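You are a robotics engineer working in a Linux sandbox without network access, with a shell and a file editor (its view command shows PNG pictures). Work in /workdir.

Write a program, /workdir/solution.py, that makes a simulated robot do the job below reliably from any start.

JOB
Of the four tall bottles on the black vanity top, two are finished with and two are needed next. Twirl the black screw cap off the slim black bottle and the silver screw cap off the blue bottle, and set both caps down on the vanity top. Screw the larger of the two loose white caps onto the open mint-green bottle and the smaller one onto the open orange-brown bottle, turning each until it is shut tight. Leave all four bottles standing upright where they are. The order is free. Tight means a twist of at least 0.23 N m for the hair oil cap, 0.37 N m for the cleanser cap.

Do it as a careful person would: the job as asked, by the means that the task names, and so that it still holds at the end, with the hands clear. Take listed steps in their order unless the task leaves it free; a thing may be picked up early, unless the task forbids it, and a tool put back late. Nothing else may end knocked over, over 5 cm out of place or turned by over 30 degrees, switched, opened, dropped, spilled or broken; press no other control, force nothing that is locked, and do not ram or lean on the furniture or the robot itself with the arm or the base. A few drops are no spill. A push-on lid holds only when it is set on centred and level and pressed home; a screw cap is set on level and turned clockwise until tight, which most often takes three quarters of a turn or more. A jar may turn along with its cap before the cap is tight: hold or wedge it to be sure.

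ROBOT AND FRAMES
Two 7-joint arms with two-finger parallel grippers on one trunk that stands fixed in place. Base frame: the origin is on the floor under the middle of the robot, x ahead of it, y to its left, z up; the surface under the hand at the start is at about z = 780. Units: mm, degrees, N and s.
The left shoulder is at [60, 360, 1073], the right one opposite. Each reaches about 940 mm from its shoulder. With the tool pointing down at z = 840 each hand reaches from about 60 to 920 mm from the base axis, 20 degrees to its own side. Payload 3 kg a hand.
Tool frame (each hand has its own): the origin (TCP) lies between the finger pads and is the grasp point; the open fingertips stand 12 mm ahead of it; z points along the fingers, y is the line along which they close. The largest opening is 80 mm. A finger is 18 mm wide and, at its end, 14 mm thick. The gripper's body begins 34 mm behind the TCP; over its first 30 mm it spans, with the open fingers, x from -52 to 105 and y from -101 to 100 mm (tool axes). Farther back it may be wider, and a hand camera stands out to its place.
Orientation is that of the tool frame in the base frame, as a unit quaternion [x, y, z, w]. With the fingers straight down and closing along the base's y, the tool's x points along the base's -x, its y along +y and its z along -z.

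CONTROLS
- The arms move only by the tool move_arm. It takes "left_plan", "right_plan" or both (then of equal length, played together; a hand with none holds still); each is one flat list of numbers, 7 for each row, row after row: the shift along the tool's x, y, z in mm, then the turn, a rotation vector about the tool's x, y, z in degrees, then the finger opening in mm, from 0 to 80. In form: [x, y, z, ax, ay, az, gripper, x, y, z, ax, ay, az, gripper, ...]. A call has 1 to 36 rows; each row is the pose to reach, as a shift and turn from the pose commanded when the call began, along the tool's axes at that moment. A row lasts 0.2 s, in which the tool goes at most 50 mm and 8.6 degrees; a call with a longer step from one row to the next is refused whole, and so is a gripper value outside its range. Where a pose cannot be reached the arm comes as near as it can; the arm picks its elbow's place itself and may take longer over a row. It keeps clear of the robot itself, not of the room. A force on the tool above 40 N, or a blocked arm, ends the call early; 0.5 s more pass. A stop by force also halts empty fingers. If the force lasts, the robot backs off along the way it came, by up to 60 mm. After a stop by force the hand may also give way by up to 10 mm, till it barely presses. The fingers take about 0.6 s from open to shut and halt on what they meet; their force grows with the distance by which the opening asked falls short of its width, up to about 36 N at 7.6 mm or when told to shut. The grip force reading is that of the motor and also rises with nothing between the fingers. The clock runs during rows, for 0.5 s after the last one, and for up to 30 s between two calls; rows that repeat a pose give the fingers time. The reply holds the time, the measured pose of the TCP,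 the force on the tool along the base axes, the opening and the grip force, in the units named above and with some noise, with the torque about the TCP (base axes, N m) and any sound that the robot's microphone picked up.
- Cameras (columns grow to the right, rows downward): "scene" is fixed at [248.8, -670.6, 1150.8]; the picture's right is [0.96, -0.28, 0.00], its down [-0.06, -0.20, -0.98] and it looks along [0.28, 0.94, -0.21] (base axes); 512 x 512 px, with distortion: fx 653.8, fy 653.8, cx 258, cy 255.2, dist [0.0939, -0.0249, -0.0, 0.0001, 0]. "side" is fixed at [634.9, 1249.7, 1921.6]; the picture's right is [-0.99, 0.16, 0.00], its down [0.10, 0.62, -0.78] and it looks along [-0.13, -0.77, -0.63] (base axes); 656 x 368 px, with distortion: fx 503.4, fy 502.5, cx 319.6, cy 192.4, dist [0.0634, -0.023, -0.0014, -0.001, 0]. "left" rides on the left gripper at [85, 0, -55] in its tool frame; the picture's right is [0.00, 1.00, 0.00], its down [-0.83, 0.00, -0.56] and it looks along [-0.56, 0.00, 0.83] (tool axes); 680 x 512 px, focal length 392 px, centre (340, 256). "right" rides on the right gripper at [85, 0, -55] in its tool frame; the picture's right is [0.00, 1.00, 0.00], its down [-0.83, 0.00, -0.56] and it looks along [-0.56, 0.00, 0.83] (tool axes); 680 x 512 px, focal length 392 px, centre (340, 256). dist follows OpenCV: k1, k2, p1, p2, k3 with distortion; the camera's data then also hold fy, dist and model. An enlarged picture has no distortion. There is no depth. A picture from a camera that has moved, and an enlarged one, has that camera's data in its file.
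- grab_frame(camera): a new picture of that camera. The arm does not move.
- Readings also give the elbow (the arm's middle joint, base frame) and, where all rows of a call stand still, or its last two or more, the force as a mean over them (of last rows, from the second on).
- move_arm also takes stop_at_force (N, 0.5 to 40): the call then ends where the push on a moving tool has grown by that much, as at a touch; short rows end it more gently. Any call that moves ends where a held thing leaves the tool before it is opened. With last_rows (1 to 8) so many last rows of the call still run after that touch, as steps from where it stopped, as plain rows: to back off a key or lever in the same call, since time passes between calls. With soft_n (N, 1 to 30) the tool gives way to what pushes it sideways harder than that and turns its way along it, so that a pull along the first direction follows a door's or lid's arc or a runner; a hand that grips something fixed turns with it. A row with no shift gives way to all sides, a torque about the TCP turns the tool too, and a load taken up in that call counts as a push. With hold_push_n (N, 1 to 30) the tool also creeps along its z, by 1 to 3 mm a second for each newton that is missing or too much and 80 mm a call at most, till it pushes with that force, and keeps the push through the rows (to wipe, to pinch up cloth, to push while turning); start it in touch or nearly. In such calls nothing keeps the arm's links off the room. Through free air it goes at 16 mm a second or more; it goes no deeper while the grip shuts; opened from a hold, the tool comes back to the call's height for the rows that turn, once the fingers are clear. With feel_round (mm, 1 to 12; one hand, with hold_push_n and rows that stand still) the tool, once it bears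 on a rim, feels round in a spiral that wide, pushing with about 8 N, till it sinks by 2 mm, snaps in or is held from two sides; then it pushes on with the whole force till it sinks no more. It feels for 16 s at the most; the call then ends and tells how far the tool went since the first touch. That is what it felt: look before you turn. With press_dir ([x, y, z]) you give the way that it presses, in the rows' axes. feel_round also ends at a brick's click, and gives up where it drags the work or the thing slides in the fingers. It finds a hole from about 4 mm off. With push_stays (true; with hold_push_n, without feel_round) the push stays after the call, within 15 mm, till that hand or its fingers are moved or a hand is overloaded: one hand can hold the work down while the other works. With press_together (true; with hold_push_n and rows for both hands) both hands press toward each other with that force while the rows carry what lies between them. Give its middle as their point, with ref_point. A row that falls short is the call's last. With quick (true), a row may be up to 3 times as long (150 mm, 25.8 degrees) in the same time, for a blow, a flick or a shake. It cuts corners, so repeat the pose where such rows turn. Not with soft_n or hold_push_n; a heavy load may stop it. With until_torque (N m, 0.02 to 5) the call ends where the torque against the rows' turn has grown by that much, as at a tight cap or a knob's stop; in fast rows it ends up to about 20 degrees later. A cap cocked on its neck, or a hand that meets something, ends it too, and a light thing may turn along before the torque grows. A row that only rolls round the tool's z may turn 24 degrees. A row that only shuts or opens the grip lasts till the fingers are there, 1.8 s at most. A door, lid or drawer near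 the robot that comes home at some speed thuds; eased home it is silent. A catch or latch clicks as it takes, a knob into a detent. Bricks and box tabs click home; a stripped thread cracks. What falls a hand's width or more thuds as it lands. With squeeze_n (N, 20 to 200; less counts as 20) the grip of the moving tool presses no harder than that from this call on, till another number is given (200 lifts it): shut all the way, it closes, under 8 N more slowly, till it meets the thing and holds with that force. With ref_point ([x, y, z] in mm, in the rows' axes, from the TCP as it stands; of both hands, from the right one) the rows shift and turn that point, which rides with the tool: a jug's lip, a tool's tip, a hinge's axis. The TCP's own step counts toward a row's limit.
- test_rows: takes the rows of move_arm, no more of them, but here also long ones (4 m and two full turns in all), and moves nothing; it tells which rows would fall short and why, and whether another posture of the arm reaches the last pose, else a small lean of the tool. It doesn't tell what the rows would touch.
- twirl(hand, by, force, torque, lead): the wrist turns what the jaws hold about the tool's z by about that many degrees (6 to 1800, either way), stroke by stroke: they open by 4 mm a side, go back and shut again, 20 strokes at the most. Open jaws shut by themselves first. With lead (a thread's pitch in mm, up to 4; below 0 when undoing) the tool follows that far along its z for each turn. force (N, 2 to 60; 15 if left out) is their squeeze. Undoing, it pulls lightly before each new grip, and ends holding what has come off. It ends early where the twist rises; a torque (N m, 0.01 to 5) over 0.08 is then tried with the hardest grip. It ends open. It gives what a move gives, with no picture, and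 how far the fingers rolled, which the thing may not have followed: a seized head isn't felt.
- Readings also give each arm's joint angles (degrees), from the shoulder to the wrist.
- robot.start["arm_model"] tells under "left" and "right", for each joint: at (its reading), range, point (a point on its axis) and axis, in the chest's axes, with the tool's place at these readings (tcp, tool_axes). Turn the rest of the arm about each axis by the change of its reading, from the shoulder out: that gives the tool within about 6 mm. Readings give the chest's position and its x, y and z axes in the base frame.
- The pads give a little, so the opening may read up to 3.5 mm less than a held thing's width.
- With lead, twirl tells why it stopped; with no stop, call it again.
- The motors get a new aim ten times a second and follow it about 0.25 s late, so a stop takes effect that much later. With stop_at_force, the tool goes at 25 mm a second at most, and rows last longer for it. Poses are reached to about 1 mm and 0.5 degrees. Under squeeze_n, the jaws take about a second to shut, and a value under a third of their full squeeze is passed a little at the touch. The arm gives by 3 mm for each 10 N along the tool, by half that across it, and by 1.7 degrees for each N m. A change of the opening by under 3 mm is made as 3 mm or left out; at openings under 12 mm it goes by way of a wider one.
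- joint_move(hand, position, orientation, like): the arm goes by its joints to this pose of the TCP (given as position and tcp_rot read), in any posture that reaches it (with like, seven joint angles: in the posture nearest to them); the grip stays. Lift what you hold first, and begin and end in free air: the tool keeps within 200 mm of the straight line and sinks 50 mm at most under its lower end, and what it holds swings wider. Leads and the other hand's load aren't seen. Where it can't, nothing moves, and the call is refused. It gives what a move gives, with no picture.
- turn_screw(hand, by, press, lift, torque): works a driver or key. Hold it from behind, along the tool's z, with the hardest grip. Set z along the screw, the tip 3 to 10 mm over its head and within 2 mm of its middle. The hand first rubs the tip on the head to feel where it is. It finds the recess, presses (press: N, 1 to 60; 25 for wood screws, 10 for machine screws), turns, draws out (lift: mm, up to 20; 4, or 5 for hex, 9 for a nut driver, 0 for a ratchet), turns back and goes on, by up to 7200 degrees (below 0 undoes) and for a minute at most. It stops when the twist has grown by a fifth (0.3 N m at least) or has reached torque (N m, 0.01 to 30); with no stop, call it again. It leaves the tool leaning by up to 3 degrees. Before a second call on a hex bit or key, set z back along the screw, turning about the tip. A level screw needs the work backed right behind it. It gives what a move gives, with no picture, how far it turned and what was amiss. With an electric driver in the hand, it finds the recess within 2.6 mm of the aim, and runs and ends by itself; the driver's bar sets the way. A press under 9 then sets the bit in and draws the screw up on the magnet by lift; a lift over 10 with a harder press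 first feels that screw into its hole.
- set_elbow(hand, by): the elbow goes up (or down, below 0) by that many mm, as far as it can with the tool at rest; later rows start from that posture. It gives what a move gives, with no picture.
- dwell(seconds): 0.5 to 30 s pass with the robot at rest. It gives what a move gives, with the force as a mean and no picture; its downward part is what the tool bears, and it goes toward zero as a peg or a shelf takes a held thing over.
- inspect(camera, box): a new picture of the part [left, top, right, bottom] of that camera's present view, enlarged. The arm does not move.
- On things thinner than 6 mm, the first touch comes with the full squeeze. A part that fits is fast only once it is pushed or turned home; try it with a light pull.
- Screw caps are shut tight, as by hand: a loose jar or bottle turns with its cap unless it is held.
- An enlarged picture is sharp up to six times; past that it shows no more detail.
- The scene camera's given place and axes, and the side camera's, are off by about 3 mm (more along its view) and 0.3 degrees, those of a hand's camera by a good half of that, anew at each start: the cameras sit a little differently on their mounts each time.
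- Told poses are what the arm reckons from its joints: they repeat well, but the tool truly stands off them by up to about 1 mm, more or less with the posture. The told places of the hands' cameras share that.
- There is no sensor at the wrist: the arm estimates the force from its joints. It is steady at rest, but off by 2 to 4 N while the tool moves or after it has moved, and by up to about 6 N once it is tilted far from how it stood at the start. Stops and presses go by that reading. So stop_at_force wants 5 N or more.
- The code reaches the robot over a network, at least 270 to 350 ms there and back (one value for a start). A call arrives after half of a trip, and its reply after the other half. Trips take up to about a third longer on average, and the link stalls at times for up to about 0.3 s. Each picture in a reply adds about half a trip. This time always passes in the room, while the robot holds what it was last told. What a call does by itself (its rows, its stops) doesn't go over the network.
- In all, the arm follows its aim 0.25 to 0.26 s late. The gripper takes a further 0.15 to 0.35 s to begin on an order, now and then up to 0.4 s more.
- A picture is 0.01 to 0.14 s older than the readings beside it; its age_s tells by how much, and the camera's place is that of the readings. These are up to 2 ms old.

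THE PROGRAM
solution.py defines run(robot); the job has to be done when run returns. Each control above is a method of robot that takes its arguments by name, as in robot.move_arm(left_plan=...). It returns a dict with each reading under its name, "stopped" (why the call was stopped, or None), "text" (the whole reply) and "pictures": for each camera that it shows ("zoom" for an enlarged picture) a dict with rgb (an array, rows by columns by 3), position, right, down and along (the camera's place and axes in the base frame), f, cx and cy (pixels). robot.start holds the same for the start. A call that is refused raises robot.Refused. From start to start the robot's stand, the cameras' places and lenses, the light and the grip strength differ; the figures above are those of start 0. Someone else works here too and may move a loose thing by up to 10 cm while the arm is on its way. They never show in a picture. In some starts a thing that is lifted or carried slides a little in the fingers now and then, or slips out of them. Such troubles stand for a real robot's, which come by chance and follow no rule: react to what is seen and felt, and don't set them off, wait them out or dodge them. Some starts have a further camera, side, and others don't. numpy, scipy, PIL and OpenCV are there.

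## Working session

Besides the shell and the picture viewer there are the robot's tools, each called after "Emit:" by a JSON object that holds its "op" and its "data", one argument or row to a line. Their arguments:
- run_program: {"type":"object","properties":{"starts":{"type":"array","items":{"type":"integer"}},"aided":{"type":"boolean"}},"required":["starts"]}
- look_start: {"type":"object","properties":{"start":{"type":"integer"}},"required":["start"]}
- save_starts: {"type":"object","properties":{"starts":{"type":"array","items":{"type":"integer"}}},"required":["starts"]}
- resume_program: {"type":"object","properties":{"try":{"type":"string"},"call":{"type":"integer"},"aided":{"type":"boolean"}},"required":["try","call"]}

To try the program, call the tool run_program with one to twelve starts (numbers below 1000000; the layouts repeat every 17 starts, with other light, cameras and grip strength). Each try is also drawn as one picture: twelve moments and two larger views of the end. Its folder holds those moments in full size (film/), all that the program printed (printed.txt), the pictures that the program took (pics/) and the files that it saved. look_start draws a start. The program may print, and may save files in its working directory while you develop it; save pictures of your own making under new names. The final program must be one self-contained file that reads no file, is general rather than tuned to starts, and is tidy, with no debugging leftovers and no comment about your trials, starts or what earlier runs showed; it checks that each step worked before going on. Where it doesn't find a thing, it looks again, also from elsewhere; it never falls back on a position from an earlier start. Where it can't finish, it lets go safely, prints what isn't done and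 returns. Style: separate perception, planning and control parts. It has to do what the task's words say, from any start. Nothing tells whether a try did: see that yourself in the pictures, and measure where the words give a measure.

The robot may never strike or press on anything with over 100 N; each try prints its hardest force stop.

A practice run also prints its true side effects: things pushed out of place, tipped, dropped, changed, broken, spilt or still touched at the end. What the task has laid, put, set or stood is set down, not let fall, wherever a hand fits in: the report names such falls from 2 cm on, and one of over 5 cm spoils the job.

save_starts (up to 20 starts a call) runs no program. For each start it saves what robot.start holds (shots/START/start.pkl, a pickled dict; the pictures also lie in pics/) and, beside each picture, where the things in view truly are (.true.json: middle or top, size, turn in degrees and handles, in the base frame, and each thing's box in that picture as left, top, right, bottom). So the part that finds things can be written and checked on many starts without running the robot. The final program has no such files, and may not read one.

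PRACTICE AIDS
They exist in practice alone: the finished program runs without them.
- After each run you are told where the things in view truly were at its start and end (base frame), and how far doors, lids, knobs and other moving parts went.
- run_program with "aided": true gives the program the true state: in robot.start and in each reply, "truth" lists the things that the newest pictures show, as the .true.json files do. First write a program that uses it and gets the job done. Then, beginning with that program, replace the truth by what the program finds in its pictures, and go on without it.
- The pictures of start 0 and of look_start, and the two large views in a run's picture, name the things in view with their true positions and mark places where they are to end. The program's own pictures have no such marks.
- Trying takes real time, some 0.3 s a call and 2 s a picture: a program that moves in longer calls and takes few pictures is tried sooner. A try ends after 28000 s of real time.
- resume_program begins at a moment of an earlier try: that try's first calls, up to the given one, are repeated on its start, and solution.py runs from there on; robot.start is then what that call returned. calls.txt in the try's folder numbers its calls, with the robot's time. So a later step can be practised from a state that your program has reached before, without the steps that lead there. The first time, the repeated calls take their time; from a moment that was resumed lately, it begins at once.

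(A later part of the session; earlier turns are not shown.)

Emit:
{"op": "resume_program", "data": {
  "try": "030_start87067",
  "call": 63,
  "aided": true
}}

```text
start 87067: the program ran to its end; ended at 150 s after 3 calls; force stops 0; side effects: cleanser is still touched; picture: runs/033_start87067/film.png
truly, at the start (base frame, mm): styling gel bottle middle [639.0, 124.0, 861.0], turned -92.0 degrees; toner bottle middle [635.0, -6.0, 851.0], turned -92.0 degrees; cleanser bottle middle [632.0, -136.0, 863.0], turned -92.0 degrees; hair oil bottle middle [629.0, -266.0, 856.0], turned -92.0 degrees; styling gel cap middle [639.0, 124.0, 932.0], turned -92.0 degrees; toner cap middle [635.0, -6.0, 914.0], turned -92.0 degrees; hair oil cap middle [539.0, -264.0, 793.0], turned -92.0 degrees; cleanser cap middle [542.0, -134.0, 799.0], turned -92.0 degrees; buffing brush middle [863.0, 322.0, 1224.0], turned -92.0 degrees; powder brush middle [886.0, 290.0, 1232.0], turned -91.0 degrees; liner brush middle [864.0, 359.0, 1223.0], turned -92.0 degrees; brush holder middle [899.0, 323.0, 1183.0], turned -92.0 degrees; glass plate middle [671.0, -77.0, 782.0], turned -90.0 degrees; trinket box lid middle [899.0, 309.0, 1029.0], turned to -0.0 degrees (shut 0.0, open 95.0); brow pencil cap middle [891.0, 352.0, 1063.0], turned -92.0 degrees; blush brush middle [911.0, 310.0, 1228.0], turned -92.0 degrees
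truly, at the end (base frame, mm): styling gel bottle middle [639.0, 124.0, 861.0], turned -92.0 degrees; toner bottle middle [635.0, -6.0, 851.0], turned -92.0 degrees; cleanser bottle middle [632.0, -136.0, 863.0], turned -92.0 degrees; hair oil bottle middle [629.0, -266.0, 856.0], turned -92.0 degrees; cleanser cap middle [632.0, -136.0, 937.0], turned 27.0 degrees; glass plate middle [671.0, -77.0, 782.0], turned -90.0 degrees; toner cap middle [635.0, -6.0, 914.0], turned -92.0 degrees; hair oil cap middle [539.0, -264.0, 793.0], turned -92.0 degrees; end vanity drawer middle [605.0, -290.0, 682.0], slid to 0.0 (shut 0.0, open 281.0); mirror dimmer key middle [860.0, -115.0, 789.0], slid to -0.0 (shut 0.0, open 2.0); mirror power key middle [861.0, -79.0, 789.0], slid to -0.0 (shut 0.0, open 2.0); mirror colour key middle [861.0, -43.0, 789.0], slid to -0.0 (shut 0.0, open 2.0); styling gel cap middle [639.0, 124.0, 932.0], turned -92.0 degrees; wide vanity drawer middle [589.0, 78.0, 682.0], slid to 24.0 (shut 0.0, open 281.0); cherry lip oil cap middle [864.0, -314.0, 848.0], turned -92.0 degrees; cherry lip oil bottle middle [864.0, -314.0, 825.0], turned -92.0 degrees
truly, parts that move: trinket box lid turns from 0 (shut) to 95 (open) degrees: -0 at the start, -0 to -0 on the way, -0 at the end; claw clip jaw turns from 0 (shut) to 38 (open) degrees: -0 at the start, -0 to -0 on the way, -0 at the end; mirror power key slides from 0 (shut) to 2 (open) mm: -0 at the start, -0 to -0 on the way, -0 at the end; mirror dimmer key slides from 0 (shut) to 2 (open) mm: -0 at the start, -0 to -0 on the way, -0 at the end; mirror colour key slides from 0 (shut) to 2 (open) mm: -0 at the start, -0 to -0 on the way, -0 at the end; wide vanity drawer slides from 0 (shut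) to 281 (open) mm: 24 at the start, 24 to 24 on the way, 24 at the end; contour palette lid turns from 0 (shut) to 130 (open) degrees: -0 at the start, -0 to -0 on the way, -0 at the end; end vanity drawer slides from 0 (shut) to 281 (open) mm: 0 at the start, 0 to 0 on the way, 0 at the end
None | clock: 147.7 | left_position: [632.6, -135.8, 859.8] | left_ft_force: [-1.7, -1.4, 4.8] | left_mean force: [-1.77, -1.36, 4.73] | left_wrist_torque: [-0.22, 0.22, 0.18] | left_opening: 32.4 | left_grasp_force: 43.9 | right_position: [632.9, -136.6, 949.2] | right_ft_force: [0.4, 0.0, -0.3] | right_mean force: [0.43, -0.03, -0.21] | right_wrist_torque: [0.21, 0.17, 0.07] | right_opening: 50.4 | right_grasp_force: 0.0 | fingers rolled: 450.0 | strokes: 4
{'cleanser bottle': ([632.0, -136.0, 863.0], -92.0, 0, [785.0, 941.0]), 'cleanser cap': ([632.0, -136.0, 937.0], 27.0, 0, [923.0, 951.0])}
```

Emit:
{"op": "resume_program", "data": {
  "try": "030_start542513",
  "call": 237,
  "aided": true
}}

```text
start 542513: the program ran to its end; ended at 477 s after 3 calls; force stops 0; side effects: dark jar is still touched; dark jar/cap is still touched; picture: runs/034_start542513/film.png
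truly, at the start (base frame, mm): styling gel bottle middle [552.0, 285.0, 861.0], turned -85.0 degrees; toner bottle middle [564.0, 155.0, 851.0], turned -85.0 degrees; cleanser bottle middle [576.0, 26.0, 863.0], turned -85.0 degrees; hair oil bottle middle [588.0, -103.0, 856.0], turned -85.0 degrees; styling gel cap middle [552.0, 285.0, 932.0], turned -85.0 degrees; powder brush middle [778.0, 478.0, 1232.0], turned -85.0 degrees; buffing brush middle [751.0, 507.0, 1224.0], turned -85.0 degrees; toner cap middle [564.0, 155.0, 914.0], turned -85.0 degrees; brush holder middle [787.0, 513.0, 1183.0], turned -85.0 degrees; liner brush middle [748.0, 545.0, 1223.0], turned -85.0 degrees; blush brush middle [801.0, 501.0, 1228.0], turned -85.0 degrees; eyeshadow brush middle [772.0, 550.0, 1238.0], turned -85.0 degrees; trinket box lid middle [789.0, 500.0, 1029.0], turned to -0.0 degrees (shut 0.0, open 95.0); brow pencil cap middle [776.0, 541.0, 1063.0], turned -85.0 degrees; contour brush middle [824.0, 511.0, 1236.0], turned -85.0 degrees; brow brush middle [796.0, 550.0, 1224.0], turned -85.0 degrees
truly, at the end (base frame, mm): styling gel bottle middle [552.0, 285.0, 861.0], turned -85.0 degrees; toner bottle middle [564.0, 155.0, 851.0], turned -85.0 degrees; cleanser bottle middle [576.0, 26.0, 863.0], turned -86.0 degrees; hair oil bottle middle [588.0, -103.0, 856.0], turned -85.0 degrees; styling gel cap middle [552.0, 285.0, 941.0], turned -71.0 degrees; toner cap middle [564.0, 155.0, 914.0], turned -85.0 degrees; wide vanity drawer middle [508.0, 233.0, 682.0], slid to 24.0 (shut 0.0, open 281.0); glass plate middle [608.0, 89.0, 782.0], turned -83.0 degrees; blush palette lid middle [434.0, 308.0, 662.0], turned to -0.0 degrees (shut 0.0, open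 130.0); wedge perfume bottle middle [796.0, 335.0, 822.0], turned -85.0 degrees; cuticle oil cap middle [791.0, 376.0, 864.0], turned -85.0 degrees; contour palette lid middle [456.0, 160.0, 662.0], turned to -0.0 degrees (shut 0.0, open 130.0); cuticle oil bottle middle [791.0, 376.0, 834.0], turned -85.0 degrees; cleanser cap middle [576.0, 26.0, 937.0], turned 165.0 degrees; lash case lid middle [788.0, 417.0, 818.0], turned to -0.0 degrees (shut 0.0, open 100.0); lash case middle [788.0, 417.0, 806.0], turned -85.0 degrees
truly, parts that move: trinket box lid turns from 0 (shut) to 95 (open) degrees: -0 at the start, -0 to -0 on the way, -0 at the end; claw clip jaw turns from 0 (shut) to 38 (open) degrees: -0 at the start, -0 to -0 on the way, -0 at the end; wide vanity drawer slides from 0 (shut) to 281 (open) mm: 24 at the start, 24 to 24 on the way, 24 at the end; blush palette lid turns from 0 (shut) to 130 (open) degrees: -0 at the start, -0 to -0 on the way, -0 at the end; contour palette lid turns from 0 (shut) to 130 (open) degrees: -0 at the start, -0 to -0 on the way, -0 at the end; lash case lid turns from 0 (shut) to 100 (open) degrees: -0 at the start, -0 to -0 on the way, -0 at the end
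it has come off its thread and is still held | clock: 475.0 | left_position: [551.9, 285.0, 951.5] | left_ft_force: [-1.1, -1.2, -0.9] | left_wrist_torque: [-0.12, -0.22, -0.08] | left_opening: 25.0 | left_grasp_force: 20.4 | right_position: [553.5, 285.7, 860.7] | right_ft_force: [-2.7, 0.2, 1.8] | right_wrist_torque: [0.16, 0.16, 0.23] | right_opening: 29.9 | right_grasp_force: 20.8 | fingers rolled: -410.0 | strokes: 3 | stopped: it has come off its thread and is still held
{'cleanser bottle': ([576.0, 26.0, 863.0], -86.0, 0, [785.0, 941.0]), 'cleanser cap': ([576.0, 26.0, 937.0], 165.0, 0, [923.0, 951.0])}
```

Emit:
{"op": "resume_program", "data": {
  "try": "030_start542513",
  "call": 271,
  "aided": true
}}

```text
start 542513: the program ran to its end; ended at 560 s after 3 calls; force stops 1, the hardest at 40 N; side effects: toner is still touched; toner/cap is still touched; picture: runs/035_start542513/film.png
truly, at the start (base frame, mm): styling gel bottle middle [552.0, 285.0, 861.0], turned -85.0 degrees; toner bottle middle [564.0, 155.0, 851.0], turned -85.0 degrees; cleanser bottle middle [576.0, 26.0, 863.0], turned -85.0 degrees; hair oil bottle middle [588.0, -103.0, 856.0], turned -85.0 degrees; styling gel cap middle [552.0, 285.0, 932.0], turned -85.0 degrees; powder brush middle [778.0, 478.0, 1232.0], turned -85.0 degrees; buffing brush middle [751.0, 507.0, 1224.0], turned -85.0 degrees; toner cap middle [564.0, 155.0, 914.0], turned -85.0 degrees; brush holder middle [787.0, 513.0, 1183.0], turned -85.0 degrees; liner brush middle [748.0, 545.0, 1223.0], turned -85.0 degrees; blush brush middle [801.0, 501.0, 1228.0], turned -85.0 degrees; eyeshadow brush middle [772.0, 550.0, 1238.0], turned -85.0 degrees; trinket box lid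 middle [789.0, 500.0, 1029.0], turned to -0.0 degrees (shut 0.0, open 95.0); brow pencil cap middle [776.0, 541.0, 1063.0], turned -85.0 degrees; contour brush middle [824.0, 511.0, 1236.0], turned -85.0 degrees; brow brush middle [796.0, 550.0, 1224.0], turned -85.0 degrees
truly, at the end (base frame, mm): styling gel bottle middle [552.0, 285.0, 861.0], turned -85.0 degrees; toner bottle middle [566.0, 155.0, 851.0], turned -84.0 degrees; cleanser bottle middle [576.0, 26.0, 863.0], turned -86.0 degrees; hair oil bottle middle [588.0, -103.0, 856.0], turned -85.0 degrees; toner cap middle [566.0, 155.0, 923.0], turned -80.0 degrees; glass plate middle [608.0, 89.0, 782.0], turned -83.0 degrees; cleanser cap middle [576.0, 26.0, 937.0], turned 165.0 degrees; styling gel cap middle [466.0, 278.0, 797.0], turned -151.0 degrees; wide vanity drawer middle [508.0, 233.0, 682.0], slid to 24.0 (shut 0.0, open 281.0); contour palette lid middle [456.0, 160.0, 662.0], turned to -0.0 degrees (shut 0.0, open 130.0); mirror colour key middle [793.0, 145.0, 789.0], slid to -0.0 (shut 0.0, open 2.0); mirror power key middle [796.0, 110.0, 789.0], slid to -0.0 (shut 0.0, open 2.0); mirror dimmer key middle [800.0, 74.0, 789.0], slid to -0.0 (shut 0.0, open 2.0); hair oil cap middle [588.0, -103.0, 924.0], turned 164.0 degrees; blush palette lid middle [434.0, 308.0, 662.0], turned to -0.0 degrees (shut 0.0, open 130.0); wedge perfume bottle middle [796.0, 335.0, 822.0], turned -85.0 degrees
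truly, parts that move: trinket box lid turns from 0 (shut) to 95 (open) degrees: -0 at the start, -0 to -0 on the way, -0 at the end; wide vanity drawer slides from 0 (shut) to 281 (open) mm: 24 at the start, 24 to 24 on the way, 24 at the end; blush palette lid turns from 0 (shut) to 130 (open) degrees: -0 at the start, -0 to -0 on the way, -0 at the end; contour palette lid turns from 0 (shut) to 130 (open) degrees: -0 at the start, -0 to -0 on the way, -0 at the end; lash case lid turns from 0 (shut) to 100 (open) degrees: -0 at the start, -0 to -0 on the way, -0 at the end; claw clip jaw turns from 0 (shut) to 38 (open) degrees: -0 at the start, -0 to -0 on the way, -0 at the end; mirror colour key slides from 0 (shut) to 2 (open) mm: -0 at the start, -0 to -0 on the way, -0 at the end; mirror power key slides from 0 (shut) to 2 (open) mm: -0 at the start, -0 to -0 on the way, -0 at the end
it has come off its thread and is still held | clock: 558.1 | left_position: [565.2, 153.2, 935.9] | left_ft_force: [-1.9, -1.3, -0.6] | left_wrist_torque: [0.11, -0.26, 0.13] | left_opening: 34.0 | left_grasp_force: 20.4 | right_position: [566.9, 155.4, 846.0] | right_ft_force: [-2.6, -0.3, 1.3] | right_wrist_torque: [0.11, -0.01, 0.31] | right_opening: 35.3 | right_grasp_force: 20.8 | stops so far: 1, the hardest at 40 N | fingers rolled: -400.0 | strokes: 3 | stopped: it has come off its thread and is still held
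{'cleanser bottle': ([576.0, 26.0, 863.0], -86.0, 0, [785.0, 941.0]), 'cleanser cap': ([576.0, 26.0, 937.0], 165.0, 0, [923.0, 951.0])}
```

Emit:
{"op": "resume_program", "data": {
  "try": "030_start542513",
  "call": 270,
  "aided": true
}}

```text
start 542513: the program ran to its end; ended at 535 s after 3 calls; force stops 1, the hardest at 40 N; side effects: toner is still touched; picture: runs/036_start542513/film.png
truly, at the start (base frame, mm): styling gel bottle middle [552.0, 285.0, 861.0], turned -85.0 degrees; toner bottle middle [564.0, 155.0, 851.0], turned -85.0 degrees; cleanser bottle middle [576.0, 26.0, 863.0], turned -85.0 degrees; hair oil bottle middle [588.0, -103.0, 856.0], turned -85.0 degrees; styling gel cap middle [552.0, 285.0, 932.0], turned -85.0 degrees; powder brush middle [778.0, 478.0, 1232.0], turned -85.0 degrees; buffing brush middle [751.0, 507.0, 1224.0], turned -85.0 degrees; toner cap middle [564.0, 155.0, 914.0], turned -85.0 degrees; brush holder middle [787.0, 513.0, 1183.0], turned -85.0 degrees; liner brush middle [748.0, 545.0, 1223.0], turned -85.0 degrees; blush brush middle [801.0, 501.0, 1228.0], turned -85.0 degrees; eyeshadow brush middle [772.0, 550.0, 1238.0], turned -85.0 degrees; trinket box lid middle [789.0, 500.0, 1029.0], turned to -0.0 degrees (shut 0.0, open 95.0); brow pencil cap middle [776.0, 541.0, 1063.0], turned -85.0 degrees; contour brush middle [824.0, 511.0, 1236.0], turned -85.0 degrees; brow brush middle [796.0, 550.0, 1224.0], turned -85.0 degrees
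truly, at the end (base frame, mm): styling gel bottle middle [552.0, 285.0, 861.0], turned -85.0 degrees; toner bottle middle [564.0, 156.0, 851.0], turned -85.0 degrees; cleanser bottle middle [576.0, 26.0, 863.0], turned -86.0 degrees; hair oil bottle middle [588.0, -103.0, 856.0], turned -85.0 degrees; toner cap middle [564.0, 156.0, 914.0], turned -85.0 degrees; glass plate middle [608.0, 89.0, 782.0], turned -83.0 degrees; cleanser cap middle [576.0, 26.0, 937.0], turned 165.0 degrees; styling gel cap middle [466.0, 278.0, 797.0], turned -151.0 degrees; wide vanity drawer middle [508.0, 233.0, 682.0], slid to 24.0 (shut 0.0, open 281.0); contour palette lid middle [456.0, 160.0, 662.0], turned to -0.0 degrees (shut 0.0, open 130.0); mirror colour key middle [793.0, 145.0, 789.0], slid to -0.0 (shut 0.0, open 2.0); mirror power key middle [796.0, 110.0, 789.0], slid to -0.0 (shut 0.0, open 2.0); mirror dimmer key middle [800.0, 74.0, 789.0], slid to -0.0 (shut 0.0, open 2.0); hair oil cap middle [588.0, -103.0, 924.0], turned 164.0 degrees; blush palette lid middle [434.0, 308.0, 662.0], turned to -0.0 degrees (shut 0.0, open 130.0); wedge perfume bottle middle [796.0, 335.0, 822.0], turned -85.0 degrees
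truly, parts that move: trinket box lid turns from 0 (shut) to 95 (open) degrees: -0 at the start, -0 to -0 on the way, -0 at the end; wide vanity drawer slides from 0 (shut) to 281 (open) mm: 24 at the start, 24 to 24 on the way, 24 at the end; blush palette lid turns from 0 (shut) to 130 (open) degrees: -0 at the start, -0 to -0 on the way, -0 at the end; contour palette lid turns from 0 (shut) to 130 (open) degrees: -0 at the start, -0 to -0 on the way, -0 at the end; lash case lid turns from 0 (shut) to 100 (open) degrees: -0 at the start, -0 to -0 on the way, -0 at the end; claw clip jaw turns from 0 (shut) to 38 (open) degrees: -0 at the start, -0 to -0 on the way, -0 at the end; mirror colour key slides from 0 (shut) to 2 (open) mm: -0 at the start, -0 to -0 on the way, -0 at the end; mirror power key slides from 0 (shut) to 2 (open) mm: -0 at the start, -0 to -0 on the way, -0 at the end
None | clock: 533.3 | left_position: [564.9, 155.2, 927.1] | left_ft_force: [-0.8, -0.8, 0.4] | left_wrist_torque: [-0.1, -0.34, 0.19] | left_opening: 51.1 | left_grasp_force: 0.1 | right_position: [565.9, 156.3, 846.2] | right_ft_force: [-0.9, 0.1, -0.1] | right_wrist_torque: [0.22, -0.23, 0.25] | right_opening: 35.3 | right_grasp_force: 20.8 | stops so far: 1, the hardest at 40 N
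{'cleanser bottle': ([576.0, 26.0, 863.0], -86.0, 0, [785.0, 941.0]), 'cleanser cap': ([576.0, 26.0, 937.0], 165.0, 0, [923.0, 951.0])}
```

```bash
cd /workdir && sed -n '/hold blue bottle 0/,/set_down silver/p' runs/031_start542513/log.txt | cut -c1-250; cat dev/p4_job.py | sed -n 1,110p; grep -n "#D" dev/p3_ctrl.py dev/p4_job.py
```

```text
   hold blue bottle 0 [1.05 0.78]
# 242 ['hold', 'open_bottle'] move_arm right {}  [465.8 147.  846.4] o 79.9 0.1 F [-1.  0.  1.] Tz 0.24 q [ 116. -133.   96.  -30.] t 494.7
# 243 ['hold', 'open_bottle'] look right
   locate 4 [565.25 156.1  785.  ] 0.94
   hold blue bottle 1 [1.25 1.1 ]
# 244 ['hold', 'open_bottle'] move_arm right {}  [520.6 152.1 845.1] o 79.9 0.0 F [-2.  0.  2.] Tz 0.4 q [ 110. -136.   90.  -32.] t 496.8
# 245 ['hold', 'open_bottle'] look right
   locate 4 [565.65 155.83 785.  ] 0.92
   hold blue bottle 2 [1.65 0.83]
# 246 ['hold', 'open_bottle'] move_arm right {}  [566.6 155.9 846.7] o 79.9 0.0 F [1. 0. 1.] Tz 0.31 q [ 104. -139.   85.  -34.] t 498.8
# 247 ['hold', 'open_bottle'] look right
   locate 4 [565.9  156.03 785.  ] 0.86
   hold blue bottle 3 [1.9  1.03]
# 248 ['shut', 'hold'] move_arm right {'squeeze_n': 200}  [566.3 156.1 846.9] o 35.3 20.9 F [1. 0. 1.] Tz 0.32 q [ 104. -139.   85.  -34.] t 501.5
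# 249 ['circle', 'sight'] move_arm left {}  [566.  156.6 974.1] o 59.0 0.0 F [-0. -1. -0.] Tz 0.18 q [126.  -2.  48.  -1.] t 503.1
# 250 ['circle', 'sight'] look left
# 251 ['circle', 'sight'] move_arm left {}  [566.3 156.  973.4] o 59.0 0.0 F [-2. -2. -1.] Tz -0.08 q [ 126.   -3.   47. -121.] t 507.8
# 252 ['circle', 'sight'] look left
   sight blue bottle [ -1.81  -0.83 -61.9 ] [ 0.    0.25  0.05 -0.   -0.   -0.  ] 0.8 [0.49 0.27]
# 253 ['straddle', 'open_bottle'] move_arm left {}  [564.6 155.3 955.3] o 51.1 0.0 F [-2. -1. -1.] Tz -0.08 q [ 127.   -4.   45. -120.] t 510.1
# 254 ['straddle', 'open_bottle'] move_arm left {}  [564.5 155.3 945.1] o 51.1 0.2 F [-0. -0. -0.] Tz -0.12 q [ 127.   -4.   44. -120.] t 511.0
# 255 ['feel', 'straddle'] move_arm left {'stop_at_force': 8}  [564.3 154.8 926.8] o 51.1 0.0 F [-2. -2. -0.] Tz 0.01 q [ 127.   -5.   42. -120.] t 513.3
# 256 ['twirl', 'unscrew'] twirl left {'by': -1080, 'force': 40, 'lead': -3.0, 'torque': 1.0} it has come off its thread and is still held [565.2 154.  935.4] o 34.0 21.0 F [-1. -1. -2.] Tz -0.01 q [127.   1.  43.  96.] t 537.4
   fingers rolled: -400.0 | strokes: 3 | stopped: it has come off its thread and is still held
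# 257 ['feel', 'unscrew'] move_arm left {'stop_at_force': 10}  [565.2 154.  960.3] o 34.0 21.3 F [-2. -2. -1.] Tz 0.03 q [126.   1.  46.  96.] t 540.0
# 258 ['rise', 'unscrew'] move_arm left {}  [565.1 154.1 990.5] o 34.0 21.4 F [-1. -1. -1.] Tz -0.06 q [125.   1.  50.  97.] t 541.6
# 259 ['rise', 'unscrew'] move_arm left {}  [ 564.6  154.3 1005. ] o 34.0 21.5 F [-1. -2. -1.] Tz -0.03 q [124.   1.  53.  97.] t 542.6
# 260 ['open_bottle', 'attempt'] move_arm left {}  [ 565.1  154.  1005.2] o 34.0 21.0 F [-2. -1. -1.] Tz -0.2 q [124.   0.  52.  28.] t 545.4
# 261 ['open', 'let_go'] move_arm right {}  [567.2 154.8 846.7] o 79.9 0.0 F [-1.  0.  0.] Tz 0.34 q [ 104. -139.   85.  -33.] t 547.2
# 262 ['let_go', 'open_bottle'] move_arm right {}  [467.2 145.6 846.9] o 79.9 0.1 F [-0.  1.  1.] Tz 0.34 q [ 117. -133.   95.  -30.] t 549.2
# 263 ['let_go', 'open_bottle'] move_arm right {}  [418.2 141.1 977.3] o 79.9 0.1 F [-1.  1.  2.] Tz 0.17 q [ 128. -121.   91.  -35.] t 550.8
# 264 ['let_go', 'open_bottle'] move_arm right {}  [ 442.1  -90.2 1053.4] o 79.9 0.1 F [-2.  0. -1.] Tz 0.36 q [151. -97.  80. -33.] t 553.0
# 265 ['stand_by', 'let_go'] move_arm right {}  [ 520.6 -319.8 1129.8] o 79.9 0.0 F [-3.  4.  0.] Tz 0.17 q [153. -99.  71. -44.] t 555.5
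# 266 ['set_down', 'open_bottle'] move_arm left {}  [ 478.3  148.7 1004.3] o 34.0 21.3 F [ 0. -1. -2.] Tz 0.02 q [139.   1.  49.  31.] t 557.1
# 267 ['set_down', 'open_bottle'] move_arm left {}  [477.3 148.6 838.5] o 34.0 20.5 F [-2. -1. -0.] Tz -0.06 q [144.  -2.  23.  34.] t 559.4
# 268 ['feel', 'set_down'] move_arm left {'stop_at_force': 6.0} stopped in row 11 (left hand): the force on the tool changed by as much as was asked; the commanded pose now lies on the row's line, as far along as the tool got [477.9 148.2 812.8] o 34
   set_down silver cap [477.9 148.2 812.8] [477.88 148.36 813.  ] ([564.0, 155.0, 914.0], 0)
# --------------------------------------------------------------------- job

ROUNDS, TRIES = 3, 2  # a part that fails its tries is taken up again after the others
LOOKOUTS = ((470, 150, 0), (380, 220, 0), (560, 130, -50), (520, 300, 35))  # the left hand's x, y and yaw
CIRCUIT = ((150, 0, 0), (40, 0, 55), (40, 0, -55), (40, 90, 0), (40, 180, 0))  # rise, turn and step aside
APPROACH = ((150, 130), (100, 0), (45, 0), (0, 0))  # the holding hand's stops: short of the bottle, and above
SIGHT_GAP = 45.0  # a bottle's top shows past the fingers and a held cap from this far over it
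PITCH = 3.0
FREE_TWIST = 0.15  # under this twist a cap is still running down its thread
WIND_ARC = 27.0  # slipping pads bite harder and softer by turns; over this arc they bite their hardest
SPARE_TWIST = 0.15  # a cap is wound up by this much more than it needs, where the grip allows


class Job:
    """The steps of the job. The right hand caps while the left one holds; to uncap they change roles."""

    def __init__(self, robot):
        readings = dict(robot.start)
        self.left, self.right = (Arm(robot, side, readings) for side in HANDS)
        self.top, self.holder = self.right, self.left
        self.scene = Scene()
        self.done = set()
        self.redone = []  # a bottle for each time that its cocked cap was taken off again
        self.missing = []  # what the last survey did not find
        self.calibrated = set()
        self.held = None  # the top hand's grip on the cap that it carries
        self.lane = None  # the holder's yaw while it is near a bottle

    def set_posture(self, arm, level):
        """Turn a hand's fingers level or down, with the other arm out of the way of the swing."""
        if arm.level != level:
            other = self.left if arm is self.right else self.right
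            other.stand_by(other.level)
            arm.stand_by(level)

    # looking

    def survey(self):
        """Find all things with both hands' cameras, from further places as long as one is missing."""
        arms, scene = (self.left, self.right), self.scene
        for arm in arms:
            self.set_posture(arm, level=False)
        found = set()
        for x, y, yaw in LOOKOUTS:
            for arm in sorted(arms, key=lambda a: abs(a.place[1])):
                arm.go((x, arm.outward * y, STAND_BY[2]), from_above(arm.outward * yaw))
            self.missing = scene.read([arm.look() for arm in arms], found)
            if not self.missing:
                return
        scene.forget(self.missing)

    def foot(self, bottle):
        if bottle not in self.scene.feet or self.scene.row_middle is None:
            raise Setback(f"the {bottle.name} is not seen standing in its row")
        return self.scene.feet[bottle]

    def calibrate(self, arm, other):
        """Measure how the arm's camera sits on its mount, by circling the green bottle."""
        foot, views = self.foot(GREEN), []
        other.stand_by(level=False, clear_of=foot)
        for rise, turn, aside in CIRCUIT:
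            axes = from_above(self.scene.facing - arm.outward * turn)
            arm.go(foot + (self.scene.height(GREEN) + rise) * UP + aside * axes[:, 1], axes)
            views.append(arm.look())
        arm.go(at_height(foot, STAND_BY[2]) - 60 * heading(self.scene.facing), from_above(0))
        shape = body_shape(GREEN) + head_shape(GREEN, self.scene.capped[GREEN])
        foot, mount, score = fit_mount(views, shape, foot, 1.5, 0.06)
        log("calibrate", arm.side, mount, score, error_of(GREEN, foot))  #D
        if score < SEEN:
            raise Setback(f"the {arm.side} camera could not be calibrated")
        arm.mount, self.scene.feet[GREEN] = mount, foot
        self.calibrated.add(arm)

    def circle(self, bottle, turns):
        """Views of a bottle's top from these yaws."""
        top, scene, views = self.top, self.scene, []
        hang = bottle.cap.height - GRIP_DEPTH if self.held else 0
        for turn in turns:
            top.go(self.foot(bottle) + (scene.height(bottle) + SIGHT_GAP + hang) * UP,
                   from_above(scene.facing - top.outward * turn))
            views.append(top.look())
        return views

    def sight(self, bottle):
        """The held bottle's foot as the top hand reckons it."""
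        scene, held = self.scene, self.held
        cap, foot = bottle.cap, self.foot(bottle)
        views = self.circle(bottle, (30, 150))
        if held:
            self.check_grip()
            held.read(views)
            for view in views:
                view.hide_upright(view.tcp + view.axes @ held.middle - cap.height / 2 * UP, cap.radius + 1, cap.height)
        shape = top_shape(bottle, scene.capped[bottle])
        near, _ = search(views, shape, grid(foot, 2, 2, 2))
        foot, mount, score = fit_mount(views, shape, near, 0.4, 0.02)
        log("sight", bottle.name, foot - self.holder.place, mount - self.top.mount, score, error_of(bottle, foot))  #D
        if score < GLIMPSED or gap(foot, self.holder.place) > 6:
            raise Setback(f"the top of the {bottle.name} is not seen over the holding hand")
        return foot

    # holding a bottle

    def hold(self, bottle):
        """Come up to a bottle from the front, looking at every stop, and grip it."""
        holder, scene = self.holder, self.scene
        holder.width = 80.0
        shape = bottle_shape(bottle, scene.capped[bottle])
        yaw = plan_hold(scene, bottle)
        for stop, (back, rise) in enumerate(APPROACH):
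dev/p3_ctrl.py:52:        log_call(self, control, arguments, reply)  #D
dev/p4_job.py:68:        log("calibrate", arm.side, mount, score, error_of(GREEN, foot))  #D
dev/p4_job.py:97:        log("sight", bottle.name, foot - self.holder.place, mount - self.top.mount, score, error_of(bottle, foot))  #D
dev/p4_job.py:118:            log("hold", bottle.name, stop, error_of(bottle, seen))  #D
dev/p4_job.py:203:        log("set_down", cap.name, top.place, place, truth_of(cap))  #D
dev/p4_job.py:244:        log("seat", cap.name, held.tilt, rim, on_mouth[2] - top.place[2], top.reading("ft_force"))  #D
dev/p4_job.py:247:            log("felt", top.place - on_mouth)  #D
dev/p4_job.py:262:        log("twist", self.top.reading("wrist_torque")[2], self.holder.reading("wrist_torque")[2])  #D
dev/p4_job.py:281:        log("wind_up", bottle.name, np.array(readings) - zero)  #D
dev/p4_job.py:304:            log("CLINGS")  #D
dev/p4_job.py:420:            log("SETBACK", setback)  #D
```

```bash
cd /workdir && cp dev/probe.py solution.py && cat solution.py
```

```text
def run(robot):
    s = robot.start
    print(s.get("stopped"), '|', ' | '.join(l for l in s["text"].split('\n') if not any(k in l for k in ('joint', 'elbow', 'chest', 'tcp_rot'))))
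    seen = {}
    for cam in ('left', 'right', 'scene'):
        for t in robot.grab_frame(camera=cam).get('truth', []):
            if t['name'].startswith(('cleanser',)): seen[t['name']] = (t['centre'], t['yaw'], t['tilt'], t['foot_top_z'])
    print(seen)
```

Emit:
{"op": "resume_program", "data": {
  "try": "030_start542513",
  "call": 248,
  "aided": true
}}

```text
start 542513: the program ran to its end; ended at 501 s after 3 calls; force stops 1, the hardest at 40 N; side effects: dark jar/cap is still touched; picture: runs/037_start542513/film.png
truly, at the start (base frame, mm): styling gel bottle middle [552.0, 285.0, 861.0], turned -85.0 degrees; toner bottle middle [564.0, 155.0, 851.0], turned -85.0 degrees; cleanser bottle middle [576.0, 26.0, 863.0], turned -85.0 degrees; hair oil bottle middle [588.0, -103.0, 856.0], turned -85.0 degrees; styling gel cap middle [552.0, 285.0, 932.0], turned -85.0 degrees; powder brush middle [778.0, 478.0, 1232.0], turned -85.0 degrees; buffing brush middle [751.0, 507.0, 1224.0], turned -85.0 degrees; toner cap middle [564.0, 155.0, 914.0], turned -85.0 degrees; brush holder middle [787.0, 513.0, 1183.0], turned -85.0 degrees; liner brush middle [748.0, 545.0, 1223.0], turned -85.0 degrees; blush brush middle [801.0, 501.0, 1228.0], turned -85.0 degrees; eyeshadow brush middle [772.0, 550.0, 1238.0], turned -85.0 degrees; trinket box lid middle [789.0, 500.0, 1029.0], turned to -0.0 degrees (shut 0.0, open 95.0); brow pencil cap middle [776.0, 541.0, 1063.0], turned -85.0 degrees; contour brush middle [824.0, 511.0, 1236.0], turned -85.0 degrees; brow brush middle [796.0, 550.0, 1224.0], turned -85.0 degrees
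truly, at the end (base frame, mm): styling gel bottle middle [552.0, 285.0, 861.0], turned -85.0 degrees; toner bottle middle [564.0, 155.0, 851.0], turned -85.0 degrees; cleanser bottle middle [576.0, 26.0, 863.0], turned -86.0 degrees; hair oil bottle middle [588.0, -103.0, 856.0], turned -85.0 degrees; styling gel cap middle [466.0, 278.0, 798.0], turned -151.0 degrees; wide vanity drawer middle [508.0, 233.0, 682.0], slid to 24.0 (shut 0.0, open 281.0); blush palette lid middle [434.0, 308.0, 662.0], turned to -0.0 degrees (shut 0.0, open 130.0); contour palette lid middle [456.0, 160.0, 662.0], turned to -0.0 degrees (shut 0.0, open 130.0); toner cap middle [564.0, 155.0, 914.0], turned -85.0 degrees; glass plate middle [608.0, 89.0, 782.0], turned -83.0 degrees; cleanser cap middle [576.0, 26.0, 937.0], turned 165.0 degrees; hair oil cap middle [588.0, -103.0, 924.0], turned 164.0 degrees; dahlia hair clip middle [754.0, -517.0, 1074.0], turned -128.0 degrees; lily hair clip middle [735.0, -548.0, 1193.0], turned -128.0 degrees; lily hair clip middle [805.0, -460.0, 1095.0], turned -128.0 degrees; mini claw clip middle [791.0, -484.0, 1177.0], turned -128.0 degrees
truly, parts that move: trinket box lid turns from 0 (shut) to 95 (open) degrees: -0 at the start, -0 to -0 on the way, -0 at the end; wide vanity drawer slides from 0 (shut) to 281 (open) mm: 24 at the start, 24 to 24 on the way, 24 at the end; blush palette lid turns from 0 (shut) to 130 (open) degrees: -0 at the start, -0 to -0 on the way, -0 at the end; contour palette lid turns from 0 (shut) to 130 (open) degrees: -0 at the start, -0 to -0 on the way, -0 at the end; lash case lid turns from 0 (shut) to 100 (open) degrees: -0 at the start, -0 to -0 on the way, -0 at the end; claw clip jaw turns from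 0 (shut) to 38 (open) degrees: -0 at the start, -0 to -0 on the way, -0 at the end
stopped in row 11 (left hand): the force on the tool passed its limit at 40 N (the readings are from after the stop); the commanded pose is now the measured one | clock: 499.4 | left_position: [466.4, 277.6, 807.6] | left_ft_force: [-1.3, -0.1, 0.7] | left_wrist_torque: [-0.02, -0.05, 0.0] | left_opening: 25.0 | left_grasp_force: 20.4 | right_position: [518.3, -320.9, 1129.2] | right_ft_force: [-2.8, 1.3, -0.3] | right_wrist_torque: [0.1, 0.19, 0.45] | right_opening: 79.9 | right_grasp_force: 0.0 | stops so far: 1, the hardest at 40 N | stopped in row 11 (left hand): the force on the tool passed its limit at 40 N (the readings are from after the stop); the commanded pose is now the measured one
{'cleanser bottle': ([576.0, 26.0, 863.0], -86.0, 0, [785.0, 941.0]), 'cleanser cap': ([576.0, 26.0, 937.0], 165.0, 0, [923.0, 951.0])}
```

```bash
cd /workdir && cp dev/final_v1.py solution.py && sed -n '/sight black/,/hold blue bottle 0/p' runs/031_start542513/log.txt | sed 's/; the commanded pose[^[]*/ /' | cut -c1-260
```

```text
   sight black bottle [ -1.73  -1.03 -75.2 ] [ 0.08  0.27  0.02 -0.    0.   -0.  ] 0.74 [ 0.17 -0.53]
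# 219 ['straddle', 'open_bottle'] move_arm left {}  [552.5 284.9 970.7] o 41.9 0.1 F [-1. -2. -0.] Tz -0.03 q [ 136.    0.   45. -136.] t 428.5
# 220 ['straddle', 'open_bottle'] move_arm left {}  [552.6 284.6 961.3] o 41.9 0.0 F [-2. -2. -0.] Tz -0.01 q [ 136.   -0.   44. -136.] t 429.6
# 221 ['feel', 'straddle'] move_arm left {'stop_at_force': 8}  [551.9 284.2 942.8] o 41.9 0.0 F [-2. -1. -0.] Tz -0.06 q [ 136.   -1.   41. -135.] t 431.8
# 222 ['twirl', 'unscrew'] twirl left {'by': -1080, 'force': 40, 'lead': -3.0, 'torque': 1.0} it has come off its thread and is still held [551.9 284.6 952. ] o 25.0 20.8 F [-0. -2. -2.] Tz 0.08 q [136.  -0.  42.  94.] t 455.2
   fingers rolled: -410.0 | strokes: 3 | stopped: it has come off its thread and is still held
# 223 ['feel', 'unscrew'] move_arm left {'stop_at_force': 10}  [551.8 284.7 976.9] o 25.0 21.0 F [ 0. -3. -1.] Tz 0.02 q [135.   0.  46.  94.] t 457.8
# 224 ['rise', 'unscrew'] move_arm left {}  [ 551.9  284.7 1005.2] o 25.0 21.2 F [ 0. -2. -1.] Tz 0.01 q [133.   0.  50.  93.] t 459.0
# 225 ['open_bottle', 'attempt'] move_arm left {}  [ 552.1  284.9 1004.8] o 25.0 21.0 F [-1. -3. -1.] Tz 0.15 q [133.   0.  50.  14.] t 462.0
# 226 ['open', 'let_go'] move_arm right {}  [553.9 285.5 860.3] o 79.9 0.1 F [-0. -1.  0.] Tz 0.38 q [  76. -136.   82.  -46.] t 463.6
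# 227 ['let_go', 'open_bottle'] move_arm right {}  [454.5 276.2 860.1] o 79.9 0.0 F [ 1. -0.  1.] Tz 0.34 q [  91. -131.   93.  -42.] t 465.6
# 228 ['let_go', 'open_bottle'] move_arm right {}  [403.5 272.6 990.8] o 79.9 0.1 F [-0.  1.  0.] Tz 0.25 q [ 103. -123.   94.  -47.] t 467.4
# 229 ['let_go', 'open_bottle'] move_arm right {}  [ 440.6  -25.  1059.9] o 79.9 0.2 F [-2.  2.  1.] Tz 0.13 q [141. -96.  88. -37.] t 470.0
# 230 ['stand_by', 'let_go'] move_arm right {}  [ 519.7 -319.7 1129.4] o 79.9 0.0 F [-3.  2.  0.] Tz 0.4 q [153. -99.  71. -43.] t 472.6
# 231 ['set_down', 'open_bottle'] move_arm left {}  [ 466.1  277.9 1004.2] o 25.0 21.3 F [-1. -1. -2.] Tz 0.05 q [149.   2.  49.  15.] t 474.2
# 232 ['set_down', 'open_bottle'] move_arm left {}  [467.5 278.1 834. ] o 25.0 21.0 F [-2. -2.  0.] Tz -0.02 q [153.  -1.  19.  17.] t 476.4
# 233 ['feel', 'set_down'] move_arm left {'stop_at_force': 6.0} stopped in row 11 (left hand): the force on the tool changed by as much as was asked [466.3 278.  807.6] o 25.0 20.7 F [-1. -1. -1.] Tz -0.04 q [153.  -2.  15.  18.] t 479.4
   set_down black cap [466.3 278.  807.6] [466.55 277.74 808.  ] ([552.0, 285.0, 933.0], 0)
# 234 ['open', 'set_down'] move_arm left {}  [466.5 278.  807.5] o 50.0 0.1 F [-2. -1. -1.] Tz -0.06 q [153.  -2.  15.  18.] t 480.8
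# 235 ['rise', 'set_down'] move_arm left {}  [466.6 278.4 837.9] o 50.0 0.1 F [-2. -2. -1.] Tz -0.17 q [154.  -1.  20.  17.] t 482.4
# 236 ['rise', 'set_down'] move_arm left {}  [ 466.2  277.8 1005.6] o 50.0 0.1 F [-2. -1. -1.] Tz -0.04 q [148.   2.  50.  15.] t 484.6
# 237 ['set_down', 'open_bottle'] look left
   locate 4 [465.45 277.87 797.5 ] 0.88
   cap black cap [-0.55 -0.13]
# 238 ['open_bottle', 'attempt'] move_arm left {}  [ 565.8  152.  1044. ] o 59.0 0.2 F [-1. -1. -2.] Tz -0.04 q [121.  -0.  58.  27.] t 487.0
# 239 ['hold', 'open_bottle'] move_arm right {}  [ 440.3  -90.  1052.7] o 79.9 0.1 F [-2.  1.  1.] Tz 0.34 q [151. -97.  80. -34.] t 489.4
# 240 ['hold', 'open_bottle'] move_arm right {}  [416.1 140.2 975.7] o 79.9 0.1 F [0. 1. 0.] Tz 0.33 q [ 128. -121.   91.  -35.] t 491.7
# 241 ['hold', 'open_bottle'] look right
   locate 4 [565.05 155.78 785.  ] 0.85
   hold blue bottle 0 [1.05 0.78]
```

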